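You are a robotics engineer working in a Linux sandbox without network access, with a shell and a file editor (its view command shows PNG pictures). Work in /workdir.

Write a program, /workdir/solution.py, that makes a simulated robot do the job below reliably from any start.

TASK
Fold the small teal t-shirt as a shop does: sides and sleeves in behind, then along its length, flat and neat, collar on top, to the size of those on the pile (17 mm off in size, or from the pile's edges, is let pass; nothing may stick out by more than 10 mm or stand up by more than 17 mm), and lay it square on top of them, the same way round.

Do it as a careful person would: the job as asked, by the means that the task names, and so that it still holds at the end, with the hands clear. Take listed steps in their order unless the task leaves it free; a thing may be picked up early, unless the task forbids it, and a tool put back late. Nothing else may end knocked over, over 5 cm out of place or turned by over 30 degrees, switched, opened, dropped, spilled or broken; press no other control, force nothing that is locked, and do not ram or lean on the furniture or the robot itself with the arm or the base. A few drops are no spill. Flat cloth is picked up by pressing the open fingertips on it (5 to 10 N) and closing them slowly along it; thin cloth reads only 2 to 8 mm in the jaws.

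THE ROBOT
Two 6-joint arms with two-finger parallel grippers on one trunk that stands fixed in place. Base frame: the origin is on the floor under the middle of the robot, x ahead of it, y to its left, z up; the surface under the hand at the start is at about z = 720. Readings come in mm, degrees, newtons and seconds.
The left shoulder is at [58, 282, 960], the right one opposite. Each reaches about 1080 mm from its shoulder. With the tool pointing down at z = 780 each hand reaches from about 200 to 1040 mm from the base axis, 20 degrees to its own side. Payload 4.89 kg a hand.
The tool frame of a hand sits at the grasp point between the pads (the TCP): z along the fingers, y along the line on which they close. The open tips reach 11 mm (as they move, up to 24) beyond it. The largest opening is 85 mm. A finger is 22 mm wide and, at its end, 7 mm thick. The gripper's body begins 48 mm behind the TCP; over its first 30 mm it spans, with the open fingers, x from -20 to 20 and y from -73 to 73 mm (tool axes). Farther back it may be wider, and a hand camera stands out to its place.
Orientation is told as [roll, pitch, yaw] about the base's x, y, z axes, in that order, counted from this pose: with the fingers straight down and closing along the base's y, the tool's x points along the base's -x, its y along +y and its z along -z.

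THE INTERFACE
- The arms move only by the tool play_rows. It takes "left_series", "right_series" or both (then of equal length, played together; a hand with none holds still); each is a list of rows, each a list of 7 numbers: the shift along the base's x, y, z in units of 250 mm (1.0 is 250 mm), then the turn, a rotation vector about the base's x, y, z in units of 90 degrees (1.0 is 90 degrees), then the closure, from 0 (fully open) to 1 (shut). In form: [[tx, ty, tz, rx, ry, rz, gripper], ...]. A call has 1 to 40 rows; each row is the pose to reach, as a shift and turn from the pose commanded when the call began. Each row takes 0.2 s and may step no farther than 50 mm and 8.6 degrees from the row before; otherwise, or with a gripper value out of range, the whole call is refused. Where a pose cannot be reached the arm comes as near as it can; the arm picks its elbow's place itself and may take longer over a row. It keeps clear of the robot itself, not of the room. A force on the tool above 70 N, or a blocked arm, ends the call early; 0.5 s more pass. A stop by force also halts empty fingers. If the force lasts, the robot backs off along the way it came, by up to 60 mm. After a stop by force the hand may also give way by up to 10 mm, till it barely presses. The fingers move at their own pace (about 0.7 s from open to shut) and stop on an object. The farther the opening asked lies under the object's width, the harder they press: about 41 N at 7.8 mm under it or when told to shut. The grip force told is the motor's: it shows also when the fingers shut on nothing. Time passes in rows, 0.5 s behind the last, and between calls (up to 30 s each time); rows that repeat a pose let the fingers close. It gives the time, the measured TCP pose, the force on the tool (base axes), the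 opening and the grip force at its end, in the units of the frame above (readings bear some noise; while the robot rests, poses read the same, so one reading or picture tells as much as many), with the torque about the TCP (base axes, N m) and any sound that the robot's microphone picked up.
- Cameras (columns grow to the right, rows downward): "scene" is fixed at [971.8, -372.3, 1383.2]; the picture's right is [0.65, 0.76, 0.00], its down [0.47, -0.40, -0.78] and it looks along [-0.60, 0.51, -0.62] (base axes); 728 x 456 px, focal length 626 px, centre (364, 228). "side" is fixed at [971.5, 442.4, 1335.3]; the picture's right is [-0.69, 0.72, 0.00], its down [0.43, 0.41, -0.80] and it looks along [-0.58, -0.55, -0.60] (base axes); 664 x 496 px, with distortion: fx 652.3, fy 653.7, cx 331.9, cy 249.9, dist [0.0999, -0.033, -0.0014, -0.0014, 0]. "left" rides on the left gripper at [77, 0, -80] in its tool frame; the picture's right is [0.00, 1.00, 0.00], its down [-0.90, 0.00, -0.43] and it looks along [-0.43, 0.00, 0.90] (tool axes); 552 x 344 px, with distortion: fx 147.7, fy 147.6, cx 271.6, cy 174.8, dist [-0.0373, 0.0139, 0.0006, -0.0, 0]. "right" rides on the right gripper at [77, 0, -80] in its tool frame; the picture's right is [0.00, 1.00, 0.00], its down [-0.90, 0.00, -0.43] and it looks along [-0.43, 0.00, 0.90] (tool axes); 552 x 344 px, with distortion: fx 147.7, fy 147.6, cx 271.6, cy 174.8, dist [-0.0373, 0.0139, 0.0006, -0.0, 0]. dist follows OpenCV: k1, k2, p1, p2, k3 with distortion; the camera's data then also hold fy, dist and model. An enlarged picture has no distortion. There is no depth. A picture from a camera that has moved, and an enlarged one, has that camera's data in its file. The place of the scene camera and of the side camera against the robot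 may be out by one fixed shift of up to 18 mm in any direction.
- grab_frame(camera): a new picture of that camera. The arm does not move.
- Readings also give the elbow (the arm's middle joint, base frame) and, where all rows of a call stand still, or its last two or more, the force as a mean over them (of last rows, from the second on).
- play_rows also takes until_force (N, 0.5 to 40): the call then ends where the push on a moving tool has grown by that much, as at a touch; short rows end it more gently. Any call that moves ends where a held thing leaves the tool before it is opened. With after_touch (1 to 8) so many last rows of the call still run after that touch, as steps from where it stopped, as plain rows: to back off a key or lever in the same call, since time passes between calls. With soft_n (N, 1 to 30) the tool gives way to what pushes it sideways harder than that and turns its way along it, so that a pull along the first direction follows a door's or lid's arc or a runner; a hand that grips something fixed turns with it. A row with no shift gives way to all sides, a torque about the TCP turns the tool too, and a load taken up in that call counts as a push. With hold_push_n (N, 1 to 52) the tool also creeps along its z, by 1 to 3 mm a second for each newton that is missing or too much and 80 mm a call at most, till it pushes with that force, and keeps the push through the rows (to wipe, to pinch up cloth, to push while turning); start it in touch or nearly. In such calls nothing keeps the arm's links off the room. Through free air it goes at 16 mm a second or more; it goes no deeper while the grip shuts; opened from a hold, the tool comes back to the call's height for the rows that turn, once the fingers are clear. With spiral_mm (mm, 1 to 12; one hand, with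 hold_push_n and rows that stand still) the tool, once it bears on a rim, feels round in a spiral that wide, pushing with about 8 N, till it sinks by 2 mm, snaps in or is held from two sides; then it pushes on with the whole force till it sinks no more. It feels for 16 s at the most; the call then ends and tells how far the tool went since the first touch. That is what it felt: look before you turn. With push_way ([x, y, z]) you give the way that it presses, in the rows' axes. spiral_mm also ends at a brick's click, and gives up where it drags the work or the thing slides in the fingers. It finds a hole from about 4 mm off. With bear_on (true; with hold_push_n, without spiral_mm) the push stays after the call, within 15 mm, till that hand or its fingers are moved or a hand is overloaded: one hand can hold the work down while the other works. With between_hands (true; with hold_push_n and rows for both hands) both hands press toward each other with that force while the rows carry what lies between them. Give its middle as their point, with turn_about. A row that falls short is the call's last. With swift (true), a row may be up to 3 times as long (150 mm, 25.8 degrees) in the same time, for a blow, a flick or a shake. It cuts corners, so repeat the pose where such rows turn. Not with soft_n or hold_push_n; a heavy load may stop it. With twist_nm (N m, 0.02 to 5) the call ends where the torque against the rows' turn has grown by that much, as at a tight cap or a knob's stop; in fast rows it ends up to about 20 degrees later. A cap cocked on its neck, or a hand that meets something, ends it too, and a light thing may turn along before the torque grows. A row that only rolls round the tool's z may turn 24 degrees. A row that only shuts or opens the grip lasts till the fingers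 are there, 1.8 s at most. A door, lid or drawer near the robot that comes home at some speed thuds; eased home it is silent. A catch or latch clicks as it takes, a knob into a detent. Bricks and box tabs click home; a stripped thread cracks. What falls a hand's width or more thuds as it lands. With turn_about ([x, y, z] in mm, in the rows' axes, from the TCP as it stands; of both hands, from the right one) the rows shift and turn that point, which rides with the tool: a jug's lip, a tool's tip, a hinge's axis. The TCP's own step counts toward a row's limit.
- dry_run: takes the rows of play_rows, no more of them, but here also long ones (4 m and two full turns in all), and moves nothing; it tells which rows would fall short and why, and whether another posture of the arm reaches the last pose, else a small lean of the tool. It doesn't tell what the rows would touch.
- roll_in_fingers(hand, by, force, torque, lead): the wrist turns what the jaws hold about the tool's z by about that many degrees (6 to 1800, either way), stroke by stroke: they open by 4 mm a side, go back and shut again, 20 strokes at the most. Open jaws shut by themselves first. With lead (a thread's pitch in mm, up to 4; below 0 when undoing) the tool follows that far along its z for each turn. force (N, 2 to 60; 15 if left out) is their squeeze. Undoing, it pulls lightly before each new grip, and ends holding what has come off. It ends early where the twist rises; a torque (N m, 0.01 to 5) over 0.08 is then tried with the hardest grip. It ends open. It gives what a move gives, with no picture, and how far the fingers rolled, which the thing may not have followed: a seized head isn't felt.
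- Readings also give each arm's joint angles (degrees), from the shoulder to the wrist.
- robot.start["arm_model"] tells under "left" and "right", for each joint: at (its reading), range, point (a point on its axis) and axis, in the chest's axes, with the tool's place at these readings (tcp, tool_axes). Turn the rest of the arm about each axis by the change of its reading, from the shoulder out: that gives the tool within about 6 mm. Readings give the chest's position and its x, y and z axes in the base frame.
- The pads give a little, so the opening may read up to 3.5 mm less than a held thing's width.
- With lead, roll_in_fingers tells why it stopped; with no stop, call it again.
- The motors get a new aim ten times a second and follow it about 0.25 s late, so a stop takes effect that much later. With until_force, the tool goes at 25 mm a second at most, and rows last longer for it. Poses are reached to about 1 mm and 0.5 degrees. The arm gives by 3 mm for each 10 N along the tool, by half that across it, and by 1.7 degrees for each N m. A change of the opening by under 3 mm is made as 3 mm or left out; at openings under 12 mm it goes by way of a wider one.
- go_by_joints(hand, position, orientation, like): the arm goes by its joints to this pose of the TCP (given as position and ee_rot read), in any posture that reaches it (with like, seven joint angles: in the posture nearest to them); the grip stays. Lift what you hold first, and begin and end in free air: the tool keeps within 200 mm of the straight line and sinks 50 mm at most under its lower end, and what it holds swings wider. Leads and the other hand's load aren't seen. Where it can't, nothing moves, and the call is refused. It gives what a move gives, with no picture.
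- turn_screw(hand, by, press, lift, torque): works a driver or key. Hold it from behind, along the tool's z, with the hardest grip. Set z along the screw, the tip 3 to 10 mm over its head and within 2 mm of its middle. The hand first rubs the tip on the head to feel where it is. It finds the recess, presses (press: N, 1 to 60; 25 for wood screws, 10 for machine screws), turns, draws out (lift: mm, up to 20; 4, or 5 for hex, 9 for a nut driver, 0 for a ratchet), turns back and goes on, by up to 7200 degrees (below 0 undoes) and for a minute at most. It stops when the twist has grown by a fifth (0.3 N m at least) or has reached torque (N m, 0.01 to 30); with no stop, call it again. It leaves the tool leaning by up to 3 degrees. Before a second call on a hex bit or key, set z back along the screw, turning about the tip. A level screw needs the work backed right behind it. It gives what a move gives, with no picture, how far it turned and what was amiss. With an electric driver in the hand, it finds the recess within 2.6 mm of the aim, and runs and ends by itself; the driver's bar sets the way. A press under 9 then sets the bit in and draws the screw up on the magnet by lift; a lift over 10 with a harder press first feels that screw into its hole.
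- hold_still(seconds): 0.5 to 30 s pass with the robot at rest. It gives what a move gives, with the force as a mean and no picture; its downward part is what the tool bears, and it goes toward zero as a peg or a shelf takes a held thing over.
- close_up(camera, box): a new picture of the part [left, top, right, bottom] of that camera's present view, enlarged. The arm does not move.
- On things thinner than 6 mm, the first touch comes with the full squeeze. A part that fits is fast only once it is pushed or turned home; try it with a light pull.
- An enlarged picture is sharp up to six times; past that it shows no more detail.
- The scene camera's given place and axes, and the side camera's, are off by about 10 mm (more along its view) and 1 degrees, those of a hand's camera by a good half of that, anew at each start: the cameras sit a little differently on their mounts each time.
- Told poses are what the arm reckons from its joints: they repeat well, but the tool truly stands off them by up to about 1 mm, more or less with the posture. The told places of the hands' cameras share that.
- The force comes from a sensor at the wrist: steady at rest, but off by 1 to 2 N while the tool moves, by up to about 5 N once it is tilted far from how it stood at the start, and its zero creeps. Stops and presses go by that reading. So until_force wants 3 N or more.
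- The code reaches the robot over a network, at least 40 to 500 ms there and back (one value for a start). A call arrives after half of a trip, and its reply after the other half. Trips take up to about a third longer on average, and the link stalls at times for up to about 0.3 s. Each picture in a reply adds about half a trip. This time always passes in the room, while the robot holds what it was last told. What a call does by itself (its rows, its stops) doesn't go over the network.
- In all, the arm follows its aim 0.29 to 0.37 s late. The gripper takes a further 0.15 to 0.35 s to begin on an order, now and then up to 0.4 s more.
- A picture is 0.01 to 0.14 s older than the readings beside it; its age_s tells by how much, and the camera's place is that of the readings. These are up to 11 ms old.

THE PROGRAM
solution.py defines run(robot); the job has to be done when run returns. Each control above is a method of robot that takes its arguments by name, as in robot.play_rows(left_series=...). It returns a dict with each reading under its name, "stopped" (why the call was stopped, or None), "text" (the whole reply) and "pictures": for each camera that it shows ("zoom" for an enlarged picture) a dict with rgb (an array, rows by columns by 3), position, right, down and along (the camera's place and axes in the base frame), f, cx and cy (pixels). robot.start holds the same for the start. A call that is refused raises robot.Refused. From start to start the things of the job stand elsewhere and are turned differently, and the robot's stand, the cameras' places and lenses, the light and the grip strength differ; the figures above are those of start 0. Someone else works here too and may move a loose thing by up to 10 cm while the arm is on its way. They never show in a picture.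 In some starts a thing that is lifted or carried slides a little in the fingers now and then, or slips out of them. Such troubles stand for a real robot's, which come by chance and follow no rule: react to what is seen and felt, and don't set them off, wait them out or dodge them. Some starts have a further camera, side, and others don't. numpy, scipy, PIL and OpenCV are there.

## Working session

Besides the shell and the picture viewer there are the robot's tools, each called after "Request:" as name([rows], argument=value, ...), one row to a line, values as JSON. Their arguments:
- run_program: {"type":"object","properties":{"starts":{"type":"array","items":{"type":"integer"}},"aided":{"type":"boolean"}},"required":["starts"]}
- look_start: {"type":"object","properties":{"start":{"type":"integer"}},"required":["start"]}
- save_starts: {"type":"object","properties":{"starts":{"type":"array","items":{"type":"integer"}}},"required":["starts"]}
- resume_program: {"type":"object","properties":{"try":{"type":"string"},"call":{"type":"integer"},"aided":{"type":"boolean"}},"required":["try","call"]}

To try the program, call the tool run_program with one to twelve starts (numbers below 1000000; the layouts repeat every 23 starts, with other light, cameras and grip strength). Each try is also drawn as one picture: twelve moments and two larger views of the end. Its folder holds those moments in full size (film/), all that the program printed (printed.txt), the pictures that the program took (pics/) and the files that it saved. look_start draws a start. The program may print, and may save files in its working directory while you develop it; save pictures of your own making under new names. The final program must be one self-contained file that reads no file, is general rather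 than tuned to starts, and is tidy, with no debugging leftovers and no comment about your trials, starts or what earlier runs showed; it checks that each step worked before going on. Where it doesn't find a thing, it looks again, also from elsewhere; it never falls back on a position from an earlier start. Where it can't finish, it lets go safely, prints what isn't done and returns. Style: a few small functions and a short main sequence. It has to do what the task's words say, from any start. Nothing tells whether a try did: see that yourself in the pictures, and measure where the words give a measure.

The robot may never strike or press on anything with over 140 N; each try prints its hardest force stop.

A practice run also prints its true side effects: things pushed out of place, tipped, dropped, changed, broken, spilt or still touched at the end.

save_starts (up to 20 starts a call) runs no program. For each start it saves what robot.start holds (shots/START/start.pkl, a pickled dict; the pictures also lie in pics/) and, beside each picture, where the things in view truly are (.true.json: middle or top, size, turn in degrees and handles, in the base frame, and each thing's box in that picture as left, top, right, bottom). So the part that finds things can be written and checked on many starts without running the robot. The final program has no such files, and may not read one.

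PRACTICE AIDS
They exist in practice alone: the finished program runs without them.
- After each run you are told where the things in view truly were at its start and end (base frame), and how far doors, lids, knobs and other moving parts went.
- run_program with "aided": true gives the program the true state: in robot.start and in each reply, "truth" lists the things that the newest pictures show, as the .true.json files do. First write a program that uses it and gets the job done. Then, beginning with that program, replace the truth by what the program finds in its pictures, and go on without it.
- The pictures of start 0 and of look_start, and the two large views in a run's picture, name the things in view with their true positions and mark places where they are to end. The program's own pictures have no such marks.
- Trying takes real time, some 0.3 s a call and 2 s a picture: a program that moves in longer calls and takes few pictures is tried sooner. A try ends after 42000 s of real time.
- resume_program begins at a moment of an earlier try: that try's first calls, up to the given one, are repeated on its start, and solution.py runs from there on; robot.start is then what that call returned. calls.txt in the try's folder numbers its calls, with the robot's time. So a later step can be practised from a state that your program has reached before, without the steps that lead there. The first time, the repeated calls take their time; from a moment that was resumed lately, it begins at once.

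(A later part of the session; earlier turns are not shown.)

```bash
cd /workdir; mkdir -p dev; cat > dev/mont.py <<'E'
import cv2, numpy as np, sys
def mont(ims, cols, out, size=None):
    if size is None: size=(ims[0].shape[1], ims[0].shape[0])
    ims=[cv2.resize(i,size,interpolation=cv2.INTER_AREA) for i in ims]
    while len(ims)%cols: ims.append(np.zeros_like(ims[0]))
    cv2.imwrite(out,np.vstack([np.hstack(ims[i:i+cols]) for i in range(0,len(ims),cols)]))
E
python3 - <<'E'
import sys; sys.path.insert(0,'dev')
from mont import *
import json, pickle,glob
for cam in ['right','left','scene']:
  for part in (0,1):
    ims=[]
    for s in range(part*12,min(23,part*12+12)):
        im=cv2.imread(f'shots/{s}/pics/000_{cam}.png'); cv2.putText(im,str(s),(5,25),0,0.9,(0,255,255),2); ims.append(im)
    mont(ims,3,f'dev/m_{cam}{part}.png',(552,344))
for s in range(23):
    th={}
    for f in glob.glob(f'shots/{s}/pics/*.true.json'):
        for t in json.load(open(f))['things']:
            th[(t['name'],tuple(t['centre']))]=t
    st=pickle.load(open(f'shots/{s}/start.pkl','rb'))
    print(s,list(st['pictures']),st['chest position'],st['left_position'],st['right_position'])
    for k,t in th.items():
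        if 'shirt' in k[0]: print('   ',{a:b for a,b in t.items() if a not in('box','corners','own_corners')})
    print('    other:',[(k[0],k[1]) for k in th if 'shirt' not in k[0]][:5])
E
python3 -c "
import pkgutil
print(sorted(m.name for m in pkgutil.iter_modules() if not m.name.startswith('_')))"; python3 --version; lscpu | head -30
```

```text
0 ['scene', 'right', 'left', 'side'] [0.1, 0.0, 959.9] [547.3, 277.3, 1067.7] [620.9, -259.2, 1020.0]
    {'name': 'small teal t-shirt', 'centre': [700.0, 25.0, 746.0], 'top_z': 793.0, 'lies_open': 0.24, 'neck': [732.0, 135.0, 721.0]}
    {'name': 'folded t-shirt', 'centre': [754.0, -290.0, 772.0], 'size': [189.0, 229.0, 21.0], 'yaw': -97.0, 'tilt': 0, 'foot_top_z': [762.0, 782.0]}
    {'name': 'folded t-shirt', 'centre': [752.0, -295.0, 751.0], 'size': [189.0, 229.0, 21.0], 'yaw': -96.0, 'tilt': 0, 'foot_top_z': [738.0, 763.0]}
    {'name': 'folded t-shirt', 'centre': [757.0, -303.0, 730.0], 'size': [189.0, 229.0, 21.0], 'yaw': -99.0, 'tilt': 0, 'foot_top_z': [718.0, 742.0]}
    other: [('walnut peg', (700.0, 424.0, 737.0)), ('raised panel', (505.0, 475.0, 729.0)), ('raised panel', (597.0, 475.0, 729.0)), ('walnut peg', (700.0, 470.0, 737.0)), ('walnut peg', (750.0, 424.0, 737.0))]
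1 ['scene', 'right', 'left', 'side'] [-0.0, 0.1, 960.0] [687.9, 217.2, 986.6] [563.6, -264.7, 1011.4]
    {'name': 'small teal t-shirt', 'centre': [669.0, -50.0, 746.0], 'top_z': 793.0, 'lies_open': 0.24, 'neck': [652.0, 64.0, 721.0]}
    {'name': 'folded t-shirt', 'centre': [555.0, -304.0, 772.0], 'size': [189.0, 229.0, 21.0], 'yaw': -93.0, 'tilt': 0, 'foot_top_z': [762.0, 782.0]}
    {'name': 'folded t-shirt', 'centre': [553.0, -306.0, 751.0], 'size': [189.0, 229.0, 21.0], 'yaw': -92.0, 'tilt': 0, 'foot_top_z': [738.0, 763.0]}
    {'name': 'folded t-shirt', 'centre': [559.0, -314.0, 730.0], 'size': [189.0, 229.0, 21.0], 'yaw': -95.0, 'tilt': 0, 'foot_top_z': [718.0, 742.0]}
    other: [('walnut peg', (700.0, 374.0, 737.0)), ('walnut peg', (650.0, 374.0, 737.0)), ('walnut peg', (700.0, 420.0, 737.0)), ('walnut peg', (650.0, 420.0, 737.0)), ('peg holder', (675.0, 420.0, 729.0))]
2 ['scene', 'right', 'left', 'side'] [0.1, -0.1, 960.0] [675.3, 404.9, 1039.4] [628.9, -182.0, 1072.3]
    {'name': 'small teal t-shirt', 'centre': [647.0, 36.0, 746.0], 'top_z': 793.0, 'lies_open': 0.24, 'neck': [686.0, 145.0, 721.0]}
    {'name': 'folded t-shirt', 'centre': [594.0, -243.0, 772.0], 'size': [189.0, 229.0, 21.0], 'yaw': -88.0, 'tilt': 0, 'foot_top_z': [762.0, 782.0]}
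    {'name': 'folded t-shirt', 'centre': [595.0, -241.0, 751.0], 'size': [189.0, 229.0, 21.0], 'yaw': -87.0, 'tilt': 0, 'foot_top_z': [738.0, 763.0]}
    {'name': 'folded t-shirt', 'centre': [601.0, -248.0, 730.0], 'size': [189.0, 229.0, 21.0], 'yaw': -89.0, 'tilt': 0, 'foot_top_z': [718.0, 742.0]}
    other: [('walnut peg', (700.0, 474.0, 737.0)), ('walnut peg', (650.0, 474.0, 737.0)), ('walnut peg', (700.0, 520.0, 737.0)), ('walnut peg', (650.0, 520.0, 737.0)), ('peg holder', (675.0, 520.0, 729.0))]
3 ['scene', 'right', 'left', 'side'] [0.1, 0.1, 959.9] [520.3, 311.9, 1036.8] [605.4, -171.7, 1044.3]
    {'name': 'small teal t-shirt', 'centre': [656.0, 61.0, 746.0], 'top_z': 793.0, 'lies_open': 0.24, 'neck': [653.0, 176.0, 721.0]}
    {'name': 'folded t-shirt', 'centre': [639.0, -298.0, 772.0], 'size': [189.0, 229.0, 21.0], 'yaw': -94.0, 'tilt': 0, 'foot_top_z': [762.0, 782.0]}
    {'name': 'folded t-shirt', 'centre': [638.0, -300.0, 751.0], 'size': [189.0, 229.0, 21.0], 'yaw': -93.0, 'tilt': 0, 'foot_top_z': [738.0, 763.0]}
    {'name': 'folded t-shirt', 'centre': [643.0, -308.0, 730.0], 'size': [189.0, 229.0, 21.0], 'yaw': -96.0, 'tilt': 0, 'foot_top_z': [718.0, 742.0]}
    other: [('raised panel', (505.0, 475.0, 729.0)), ('raised panel', (597.0, 475.0, 729.0)), ('walnut peg', (700.0, 424.0, 737.0)), ('walnut peg', (700.0, 470.0, 737.0)), ('walnut peg', (750.0, 424.0, 737.0))]
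4 ['scene', 'right', 'left', 'side'] [-0.1, -0.0, 960.0] [627.3, 197.5, 1033.2] [661.9, -349.7, 995.7]
    {'name': 'small teal t-shirt', 'centre': [733.0, -87.0, 746.0], 'top_z': 793.0, 'lies_open': 0.24, 'neck': [755.0, 26.0, 721.0]}
    {'name': 'folded t-shirt', 'centre': [757.0, -342.0, 772.0], 'size': [189.0, 229.0, 21.0], 'yaw': -96.0, 'tilt': 0, 'foot_top_z': [762.0, 782.0]}
    {'name': 'folded t-shirt', 'centre': [755.0, -346.0, 751.0], 'size': [189.0, 229.0, 21.0], 'yaw': -95.0, 'tilt': 0, 'foot_top_z': [738.0, 763.0]}
    {'name': 'folded t-shirt', 'centre': [761.0, -354.0, 730.0], 'size': [189.0, 229.0, 21.0], 'yaw': -97.0, 'tilt': 0, 'foot_top_z': [718.0, 742.0]}
    other: [('raised panel', (605.0, 375.0, 729.0)), ('raised panel', (697.0, 375.0, 729.0)), ('walnut peg', (800.0, 324.0, 737.0)), ('walnut peg', (800.0, 370.0, 737.0)), ('walnut peg', (850.0, 324.0, 737.0))]
5 ['scene', 'right', 'left', 'side'] [0.1, 0.0, 960.0] [626.0, 306.5, 1052.2] [545.1, -131.5, 1040.1]
    {'name': 'small teal t-shirt', 'centre': [641.0, 24.0, 746.0], 'top_z': 793.0, 'lies_open': 0.24, 'neck': [651.0, 139.0, 721.0]}
    {'name': 'folded t-shirt', 'centre': [769.0, -194.0, 772.0], 'size': [189.0, 229.0, 21.0], 'yaw': -107.0, 'tilt': 0, 'foot_top_z': [762.0, 782.0]}
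    {'name': 'folded t-shirt', 'centre': [766.0, -197.0, 751.0], 'size': [189.0, 229.0, 21.0], 'yaw': -106.0, 'tilt': 0, 'foot_top_z': [738.0, 763.0]}
    {'name': 'folded t-shirt', 'centre': [770.0, -202.0, 730.0], 'size': [189.0, 229.0, 21.0], 'yaw': -108.0, 'tilt': 0, 'foot_top_z': [718.0, 742.0]}
    other: [('walnut peg', (700.0, 474.0, 737.0)), ('walnut peg', (750.0, 474.0, 737.0)), ('walnut peg', (700.0, 520.0, 737.0)), ('raised panel', (597.0, 525.0, 729.0)), ('walnut peg', (750.0, 520.0, 737.0))]
6 ['scene', 'right', 'left', 'side'] [-0.1, -0.0, 960.0] [520.9, 318.4, 1001.9] [620.2, -104.4, 987.2]
    {'name': 'small teal t-shirt', 'centre': [717.0, 109.0, 746.0], 'top_z': 793.0, 'lies_open': 0.24, 'neck': [711.0, 224.0, 721.0]}
    {'name': 'folded t-shirt', 'centre': [756.0, -104.0, 772.0], 'size': [189.0, 229.0, 21.0], 'yaw': -94.0, 'tilt': 0, 'foot_top_z': [762.0, 782.0]}
    {'name': 'folded t-shirt', 'centre': [755.0, -106.0, 751.0], 'size': [189.0, 229.0, 21.0], 'yaw': -93.0, 'tilt': 0, 'foot_top_z': [738.0, 763.0]}
    {'name': 'folded t-shirt', 'centre': [760.0, -114.0, 730.0], 'size': [189.0, 229.0, 21.0], 'yaw': -95.0, 'tilt': 0, 'foot_top_z': [718.0, 742.0]}
    other: [('raised panel', (505.0, 575.0, 729.0)), ('walnut peg', (700.0, 524.0, 737.0)), ('raised panel', (597.0, 575.0, 729.0)), ('walnut peg', (750.0, 524.0, 737.0)), ('walnut peg', (700.0, 570.0, 737.0))]
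7 ['scene', 'right', 'left', 'side'] [-0.0, 0.0, 960.0] [663.5, 356.5, 1075.1] [612.5, -272.0, 1004.4]
    {'name': 'small teal t-shirt', 'centre': [811.0, 45.0, 746.0], 'top_z': 793.0, 'lies_open': 0.24, 'neck': [827.0, 159.0, 721.0]}
    {'name': 'folded t-shirt', 'centre': [842.0, -223.0, 772.0], 'size': [189.0, 229.0, 21.0], 'yaw': -81.0, 'tilt': 0, 'foot_top_z': [762.0, 782.0]}
    {'name': 'folded t-shirt', 'centre': [842.0, -218.0, 751.0], 'size': [189.0, 229.0, 21.0], 'yaw': -80.0, 'tilt': 0, 'foot_top_z': [738.0, 763.0]}
    {'name': 'folded t-shirt', 'centre': [849.0, -222.0, 730.0], 'size': [189.0, 229.0, 21.0], 'yaw': -83.0, 'tilt': 0, 'foot_top_z': [718.0, 742.0]}
    other: [('walnut peg', (800.0, 424.0, 737.0)), ('raised panel', (697.0, 475.0, 729.0)), ('raised panel', (605.0, 475.0, 729.0)), ('walnut peg', (800.0, 470.0, 737.0)), ('walnut peg', (850.0, 424.0, 737.0))]
8 ['scene', 'right', 'left', 'side'] [0.1, 0.1, 960.0] [535.6, 326.4, 985.4] [554.8, -80.1, 1052.5]
    {'name': 'small teal t-shirt', 'centre': [676.0, 181.0, 746.0], 'top_z': 793.0, 'lies_open': 0.24, 'neck': [679.0, 296.0, 721.0]}
    {'name': 'folded t-shirt', 'centre': [686.0, -173.0, 772.0], 'size': [189.0, 229.0, 21.0], 'yaw': -84.0, 'tilt': 0, 'foot_top_z': [762.0, 782.0]}
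    {'name': 'folded t-shirt', 'centre': [687.0, -168.0, 751.0], 'size': [189.0, 229.0, 21.0], 'yaw': -83.0, 'tilt': 0, 'foot_top_z': [738.0, 763.0]}
    {'name': 'folded t-shirt', 'centre': [694.0, -175.0, 730.0], 'size': [189.0, 229.0, 21.0], 'yaw': -86.0, 'tilt': 0, 'foot_top_z': [718.0, 742.0]}
    other: [('walnut peg', (650.0, 524.0, 737.0)), ('walnut peg', (700.0, 524.0, 737.0)), ('raised panel', (547.0, 575.0, 729.0)), ('walnut peg', (650.0, 570.0, 737.0)), ('raised panel', (455.0, 575.0, 729.0))]
9 ['scene', 'right', 'left', 'side'] [0.1, 0.1, 959.9] [558.4, 398.9, 1043.3] [550.2, -106.1, 1070.4]
    {'name': 'small teal t-shirt', 'centre': [805.0, 252.0, 746.0], 'top_z': 793.0, 'lies_open': 0.24, 'neck': [851.0, 358.0, 721.0]}
    {'name': 'folded t-shirt', 'centre': [824.0, -130.0, 772.0], 'size': [189.0, 229.0, 21.0], 'yaw': -79.0, 'tilt': 0, 'foot_top_z': [762.0, 782.0]}
    {'name': 'folded t-shirt', 'centre': [824.0, -125.0, 751.0], 'size': [189.0, 229.0, 21.0], 'yaw': -78.0, 'tilt': 0, 'foot_top_z': [738.0, 763.0]}
    {'name': 'folded t-shirt', 'centre': [831.0, -130.0, 730.0], 'size': [189.0, 229.0, 21.0], 'yaw': -81.0, 'tilt': 0, 'foot_top_z': [718.0, 742.0]}
    other: [('raised panel', (605.0, 625.0, 729.0)), ('raised panel', (697.0, 625.0, 729.0)), ('walnut peg', (800.0, 574.0, 737.0)), ('walnut peg', (800.0, 620.0, 737.0))]
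10 ['scene', 'right', 'left', 'side'] [0.0, 0.1, 960.0] [558.4, -51.1, 1035.7] [371.5, -564.8, 1076.6]
    {'name': 'small teal t-shirt', 'centre': [652.0, -416.0, 746.0], 'top_z': 793.0, 'lies_open': 0.24, 'neck': [720.0, -324.0, 721.0]}
    {'name': 'folded t-shirt', 'centre': [419.0, -681.0, 772.0], 'size': [189.0, 229.0, 21.0], 'yaw': -126.0, 'tilt': 0, 'foot_top_z': [762.0, 782.0]}
    {'name': 'folded t-shirt', 'centre': [423.0, -678.0, 751.0], 'size': [189.0, 229.0, 21.0], 'yaw': -125.0, 'tilt': 0, 'foot_top_z': [738.0, 763.0]}
    {'name': 'folded t-shirt', 'centre': [425.0, -686.0, 730.0], 'size': [189.0, 229.0, 21.0], 'yaw': -128.0, 'tilt': 0, 'foot_top_z': [718.0, 742.0]}
    other: [('raised panel', (799.0, 14.0, 729.0)), ('raised panel', (864.0, -51.0, 729.0))]
11 ['scene', 'right', 'left', 'side'] [-0.1, 0.1, 959.8] [549.6, 108.2, 1073.6] [634.3, -423.8, 1081.7]
    {'name': 'small teal t-shirt', 'centre': [598.0, -149.0, 746.0], 'top_z': 793.0, 'lies_open': 0.24, 'neck': [645.0, -43.0, 721.0]}
    {'name': 'folded t-shirt', 'centre': [663.0, -503.0, 772.0], 'size': [189.0, 229.0, 21.0], 'yaw': -95.0, 'tilt': 0, 'foot_top_z': [762.0, 782.0]}
    {'name': 'folded t-shirt', 'centre': [662.0, -506.0, 751.0], 'size': [189.0, 229.0, 21.0], 'yaw': -94.0, 'tilt': 0, 'foot_top_z': [738.0, 763.0]}
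    {'name': 'folded t-shirt', 'centre': [667.0, -514.0, 730.0], 'size': [189.0, 229.0, 21.0], 'yaw': -97.0, 'tilt': 0, 'foot_top_z': [718.0, 742.0]}
    other: [('walnut peg', (600.0, 224.0, 737.0)), ('walnut peg', (650.0, 224.0, 737.0)), ('walnut peg', (600.0, 270.0, 737.0)), ('walnut peg', (650.0, 270.0, 737.0)), ('raised panel', (497.0, 275.0, 729.0))]
12 ['scene', 'right', 'left', 'side'] [0.1, 0.0, 960.0] [531.4, 177.9, 1076.7] [704.2, -371.9, 1050.2]
    {'name': 'small teal t-shirt', 'centre': [760.0, 11.0, 746.0], 'top_z': 793.0, 'lies_open': 0.24, 'neck': [717.0, 118.0, 721.0]}
    {'name': 'folded t-shirt', 'centre': [752.0, -337.0, 772.0], 'size': [189.0, 229.0, 21.0], 'yaw': -76.0, 'tilt': 0, 'foot_top_z': [762.0, 782.0]}
    {'name': 'folded t-shirt', 'centre': [752.0, -334.0, 751.0], 'size': [189.0, 229.0, 21.0], 'yaw': -75.0, 'tilt': 0, 'foot_top_z': [738.0, 763.0]}
    {'name': 'folded t-shirt', 'centre': [760.0, -336.0, 730.0], 'size': [189.0, 229.0, 21.0], 'yaw': -78.0, 'tilt': 0, 'foot_top_z': [718.0, 742.0]}
    other: [('raised panel', (555.0, 425.0, 729.0)), ('raised panel', (647.0, 425.0, 729.0)), ('walnut peg', (750.0, 374.0, 737.0))]
13 ['scene', 'right', 'left', 'side'] [0.0, 0.0, 960.0] [694.7, 357.2, 991.4] [543.3, -137.9, 1068.6]
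    {'name': 'small teal t-shirt', 'centre': [784.0, 91.0, 746.0], 'top_z': 793.0, 'lies_open': 0.24, 'neck': [799.0, 205.0, 721.0]}
    {'name': 'folded t-shirt', 'centre': [807.0, -228.0, 772.0], 'size': [189.0, 229.0, 21.0], 'yaw': -59.0, 'tilt': 0, 'foot_top_z': [762.0, 782.0]}
    {'name': 'folded t-shirt', 'centre': [805.0, -233.0, 751.0], 'size': [189.0, 229.0, 21.0], 'yaw': -58.0, 'tilt': 0, 'foot_top_z': [738.0, 763.0]}
    {'name': 'folded t-shirt', 'centre': [814.0, -235.0, 730.0], 'size': [189.0, 229.0, 21.0], 'yaw': -61.0, 'tilt': 0, 'foot_top_z': [718.0, 742.0]}
    other: [('raised panel', (655.0, 525.0, 729.0)), ('raised panel', (747.0, 525.0, 729.0)), ('walnut peg', (850.0, 474.0, 737.0)), ('walnut peg', (850.0, 520.0, 737.0)), ('walnut peg', (900.0, 474.0, 737.0))]
14 ['scene', 'right', 'left', 'side'] [0.1, 0.0, 960.1] [520.5, 321.3, 1038.2] [532.0, -176.9, 1077.9]
    {'name': 'small teal t-shirt', 'centre': [685.0, 25.0, 746.0], 'top_z': 793.0, 'lies_open': 0.24, 'neck': [670.0, 139.0, 721.0]}
    {'name': 'folded t-shirt', 'centre': [573.0, -240.0, 772.0], 'size': [189.0, 229.0, 21.0], 'yaw': -80.0, 'tilt': 0, 'foot_top_z': [762.0, 782.0]}
    {'name': 'folded t-shirt', 'centre': [574.0, -235.0, 751.0], 'size': [189.0, 229.0, 21.0], 'yaw': -79.0, 'tilt': 0, 'foot_top_z': [738.0, 763.0]}
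    {'name': 'folded t-shirt', 'centre': [581.0, -240.0, 730.0], 'size': [189.0, 229.0, 21.0], 'yaw': -82.0, 'tilt': 0, 'foot_top_z': [718.0, 742.0]}
    other: [('walnut peg', (650.0, 474.0, 737.0)), ('raised panel', (547.0, 525.0, 729.0)), ('raised panel', (455.0, 525.0, 729.0)), ('walnut peg', (700.0, 474.0, 737.0)), ('walnut peg', (650.0, 520.0, 737.0))]
15 ['scene', 'right', 'left', 'side'] [-0.1, -0.1, 960.0] [511.0, 352.1, 1001.7] [598.8, -82.1, 1027.9]
    {'name': 'small teal t-shirt', 'centre': [719.0, 147.0, 746.0], 'top_z': 793.0, 'lies_open': 0.24, 'neck': [672.0, 252.0, 721.0]}
    {'name': 'folded t-shirt', 'centre': [707.0, -79.0, 772.0], 'size': [189.0, 229.0, 21.0], 'yaw': -57.0, 'tilt': 0, 'foot_top_z': [762.0, 782.0]}
    {'name': 'folded t-shirt', 'centre': [704.0, -84.0, 751.0], 'size': [189.0, 229.0, 21.0], 'yaw': -56.0, 'tilt': 0, 'foot_top_z': [738.0, 763.0]}
    {'name': 'folded t-shirt', 'centre': [713.0, -86.0, 730.0], 'size': [189.0, 229.0, 21.0], 'yaw': -59.0, 'tilt': 0, 'foot_top_z': [718.0, 742.0]}
    other: [('raised panel', (505.0, 625.0, 729.0)), ('walnut peg', (700.0, 574.0, 737.0)), ('raised panel', (597.0, 625.0, 729.0)), ('walnut peg', (750.0, 574.0, 737.0)), ('walnut peg', (700.0, 620.0, 737.0))]
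16 ['scene', 'right', 'left', 'side'] [-0.1, -0.0, 960.0] [631.7, 405.9, 1005.5] [533.3, -172.8, 1077.7]
    {'name': 'small teal t-shirt', 'centre': [655.0, 136.0, 746.0], 'top_z': 793.0, 'lies_open': 0.24, 'neck': [668.0, 251.0, 721.0]}
    {'name': 'folded t-shirt', 'centre': [690.0, -203.0, 772.0], 'size': [189.0, 229.0, 21.0], 'yaw': -70.0, 'tilt': 0, 'foot_top_z': [762.0, 782.0]}
    {'name': 'folded t-shirt', 'centre': [689.0, -206.0, 751.0], 'size': [189.0, 229.0, 21.0], 'yaw': -69.0, 'tilt': 0, 'foot_top_z': [738.0, 763.0]}
    {'name': 'folded t-shirt', 'centre': [697.0, -207.0, 730.0], 'size': [189.0, 229.0, 21.0], 'yaw': -72.0, 'tilt': 0, 'foot_top_z': [718.0, 742.0]}
    other: [('walnut peg', (700.0, 474.0, 737.0)), ('walnut peg', (700.0, 520.0, 737.0)), ('walnut peg', (750.0, 474.0, 737.0)), ('raised panel', (597.0, 525.0, 729.0)), ('walnut peg', (750.0, 520.0, 737.0))]
17 ['scene', 'right', 'left', 'side'] [0.1, 0.0, 960.2] [552.7, 90.6, 1033.5] [572.6, -329.8, 1034.8]
    {'name': 'small teal t-shirt', 'centre': [595.0, -114.0, 746.0], 'top_z': 793.0, 'lies_open': 0.24, 'neck': [581.0, 0.0, 721.0]}
    {'name': 'folded t-shirt', 'centre': [639.0, -384.0, 772.0], 'size': [189.0, 229.0, 21.0], 'yaw': -117.0, 'tilt': 0, 'foot_top_z': [762.0, 782.0]}
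    {'name': 'folded t-shirt', 'centre': [635.0, -379.0, 751.0], 'size': [189.0, 229.0, 21.0], 'yaw': -116.0, 'tilt': 0, 'foot_top_z': [738.0, 763.0]}
    {'name': 'folded t-shirt', 'centre': [638.0, -387.0, 730.0], 'size': [189.0, 229.0, 21.0], 'yaw': -118.0, 'tilt': 0, 'foot_top_z': [718.0, 742.0]}
    other: [('walnut peg', (650.0, 274.0, 737.0)), ('walnut peg', (700.0, 274.0, 737.0)), ('walnut peg', (650.0, 320.0, 737.0)), ('raised panel', (547.0, 325.0, 729.0)), ('raised panel', (455.0, 325.0, 729.0))]
18 ['scene', 'right', 'left', 'side'] [0.1, 0.0, 959.9] [558.5, -45.4, 1019.2] [447.8, -475.4, 1039.3]
    {'name': 'small teal t-shirt', 'centre': [471.0, -440.0, 746.0], 'top_z': 793.0, 'lies_open': 0.24, 'neck': [575.0, -391.0, 721.0]}
    {'name': 'folded t-shirt', 'centre': [316.0, -627.0, 772.0], 'size': [189.0, 229.0, 21.0], 'yaw': -134.0, 'tilt': 0, 'foot_top_z': [762.0, 782.0]}
    {'name': 'folded t-shirt', 'centre': [318.0, -627.0, 751.0], 'size': [189.0, 229.0, 21.0], 'yaw': -133.0, 'tilt': 0, 'foot_top_z': [738.0, 763.0]}
    {'name': 'folded t-shirt', 'centre': [316.0, -635.0, 730.0], 'size': [189.0, 229.0, 21.0], 'yaw': -135.0, 'tilt': 0, 'foot_top_z': [718.0, 742.0]}
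    other: [('raised panel', (658.0, 14.0, 729.0)), ('raised panel', (723.0, -51.0, 729.0)), ('walnut peg', (759.0, -160.0, 737.0)), ('walnut peg', (795.0, -195.0, 737.0)), ('peg holder', (810.0, -145.0, 729.0))]
19 ['scene', 'right', 'left', 'side'] [-0.0, 0.1, 960.0] [683.0, 257.8, 981.8] [676.6, -358.5, 976.8]
    {'name': 'small teal t-shirt', 'centre': [643.0, -96.0, 746.0], 'top_z': 793.0, 'lies_open': 0.24, 'neck': [640.0, 19.0, 721.0]}
    {'name': 'folded t-shirt', 'centre': [757.0, -414.0, 772.0], 'size': [189.0, 229.0, 21.0], 'yaw': -93.0, 'tilt': 0, 'foot_top_z': [762.0, 782.0]}
    {'name': 'folded t-shirt', 'centre': [756.0, -416.0, 751.0], 'size': [189.0, 229.0, 21.0], 'yaw': -92.0, 'tilt': 0, 'foot_top_z': [738.0, 763.0]}
    {'name': 'folded t-shirt', 'centre': [762.0, -424.0, 730.0], 'size': [189.0, 229.0, 21.0], 'yaw': -95.0, 'tilt': 0, 'foot_top_z': [718.0, 742.0]}
    other: [('walnut peg', (700.0, 324.0, 737.0)), ('walnut peg', (750.0, 324.0, 737.0)), ('walnut peg', (700.0, 370.0, 737.0)), ('walnut peg', (750.0, 370.0, 737.0)), ('peg holder', (725.0, 370.0, 729.0))]
20 ['scene', 'right', 'left', 'side'] [-0.0, -0.0, 960.0] [511.2, 230.0, 1061.2] [673.3, -189.6, 1009.4]
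    {'name': 'small teal t-shirt', 'centre': [731.0, 65.0, 746.0], 'top_z': 793.0, 'lies_open': 0.24, 'neck': [715.0, 179.0, 721.0]}
    {'name': 'folded t-shirt', 'centre': [767.0, -172.0, 772.0], 'size': [189.0, 229.0, 21.0], 'yaw': -102.0, 'tilt': 0, 'foot_top_z': [762.0, 782.0]}
    {'name': 'folded t-shirt', 'centre': [764.0, -179.0, 751.0], 'size': [189.0, 229.0, 21.0], 'yaw': -101.0, 'tilt': 0, 'foot_top_z': [738.0, 763.0]}
    {'name': 'folded t-shirt', 'centre': [769.0, -184.0, 730.0], 'size': [189.0, 229.0, 21.0], 'yaw': -103.0, 'tilt': 0, 'foot_top_z': [718.0, 742.0]}
    other: []
21 ['scene', 'right', 'left', 'side'] [0.0, 0.1, 960.0] [529.3, 183.3, 1029.7] [594.3, -244.7, 1028.2]
    {'name': 'small teal t-shirt', 'centre': [659.0, -21.0, 746.0], 'top_z': 793.0, 'lies_open': 0.24, 'neck': [692.0, 89.0, 721.0]}
    {'name': 'folded t-shirt', 'centre': [650.0, -293.0, 772.0], 'size': [189.0, 229.0, 21.0], 'yaw': -90.0, 'tilt': 0, 'foot_top_z': [762.0, 782.0]}
    {'name': 'folded t-shirt', 'centre': [651.0, -292.0, 751.0], 'size': [189.0, 229.0, 21.0], 'yaw': -88.0, 'tilt': 0, 'foot_top_z': [738.0, 763.0]}
    {'name': 'folded t-shirt', 'centre': [655.0, -299.0, 730.0], 'size': [189.0, 229.0, 21.0], 'yaw': -91.0, 'tilt': 0, 'foot_top_z': [718.0, 742.0]}
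    other: [('walnut peg', (650.0, 374.0, 737.0)), ('walnut peg', (700.0, 374.0, 737.0)), ('raised panel', (547.0, 425.0, 729.0)), ('walnut peg', (650.0, 420.0, 737.0)), ('raised panel', (455.0, 425.0, 729.0))]
22 ['scene', 'right', 'left', 'side'] [-0.0, 0.2, 959.8] [580.5, 211.9, 1036.6] [510.7, -231.8, 1016.1]
    {'name': 'small teal t-shirt', 'centre': [692.0, -17.0, 746.0], 'top_z': 793.0, 'lies_open': 0.24, 'neck': [716.0, 95.0, 721.0]}
    {'name': 'folded t-shirt', 'centre': [683.0, -360.0, 772.0], 'size': [189.0, 229.0, 21.0], 'yaw': -77.0, 'tilt': 0, 'foot_top_z': [762.0, 782.0]}
    {'name': 'folded t-shirt', 'centre': [683.0, -356.0, 751.0], 'size': [189.0, 229.0, 21.0], 'yaw': -76.0, 'tilt': 0, 'foot_top_z': [738.0, 763.0]}
    {'name': 'folded t-shirt', 'centre': [691.0, -359.0, 730.0], 'size': [189.0, 229.0, 21.0], 'yaw': -79.0, 'tilt': 0, 'foot_top_z': [718.0, 742.0]}
    other: [('raised panel', (555.0, 425.0, 729.0)), ('walnut peg', (750.0, 374.0, 737.0)), ('raised panel', (647.0, 425.0, 729.0)), ('walnut peg', (750.0, 420.0, 737.0)), ('walnut peg', (800.0, 374.0, 737.0))]
['OpenGL', 'PIL', 'abc', 'absl', 'antigravity', 'argparse', 'array', 'ast', 'asyncio', 'base64', 'bdb', 'binascii', 'bisect', 'bz2', 'cProfile', 'calendar', 'cmath', 'cmd', 'code', 'codecs', 'codeop', 'collections', 'colorsys', 'compileall', 'concurrent', 'configparser', 'contextlib', 'contextvars', 'copy', 'copyreg', 'csv', 'ctypes', 'curses', 'cv2', 'dataclasses', 'datetime', 'dbm', 'decimal', 'difflib', 'dis', 'doctest', 'email', 'encodings', 'ensurepip', 'enum', 'etils', 'fcntl', 'filecmp', 'fileinput', 'fnmatch', 'fractions', 'fsspec', 'ftplib', 'functools', 'genericpath', 'getopt', 'getpass', 'gettext', 'glfw', 'glob', 'graphlib', 'grp', 'gzip', 'hashlib', 'heapq', 'hmac', 'html',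 'http', 'idlelib', 'imaplib', 'importlib', 'importlib_resources', 'inspect', 'io', 'ipaddress', 'json', 'keyword', 'linecache', 'locale', 'logging', 'lzma', 'mailbox', 'math', 'mimetypes', 'mmap', 'modulefinder', 'mujoco', 'multiprocessing', 'netrc', 'ntpath', 'nturl2path', 'numbers', 'numpy', 'opcode', 'operator', 'optparse', 'os', 'pathlib', 'pdb', 'pickle', 'pickletools', 'pkgutil', 'platform', 'plistlib', 'poplib', 'posixpath', 'pprint', 'profile', 'pstats', 'pty', 'py_compile', 'pyclbr', 'pydoc', 'pydoc_data', 'pyexpat', 'queue', 'quopri', 'random', 're', 'readline', 'reprlib', 'resource', 'rlcompleter', 'robot_link', 'runpy', 'sched', 'scipy', 'secrets', 'select', 'selectors', 'shelve', 'shlex', 'shutil', 'signal', 'site', 'smtplib', 'socket', 'socketserver', 'sqlite3', 'sre_compile', 'sre_constants', 'sre_parse', 'ssl', 'stat', 'statistics', 'string', 'stringprep', 'struct', 'subprocess', 'symtable', 'sysconfig', 'syslog', 'tabnanny', 'tarfile', 'tempfile', 'termios', 'test', 'textwrap', 'this', 'threading', 'timeit', 'tkinter', 'token', 'tokenize', 'tomllib', 'trace', 'traceback', 'tracemalloc', 'tty', 'turtle', 'turtledemo', 'types', 'typing', 'typing_extensions', 'unicodedata', 'unittest', 'urllib', 'uuid', 'venv', 'warnings', 'wave', 'weakref', 'webbrowser', 'wsgiref', 'xml', 'xmlrpc', 'xxlimited', 'xxlimited_35', 'xxsubtype', 'zipapp', 'zipfile', 'zipimport', 'zipp', 'zlib', 'zoneinfo']
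Python 3.13.15bash: lscpu: command not found
```

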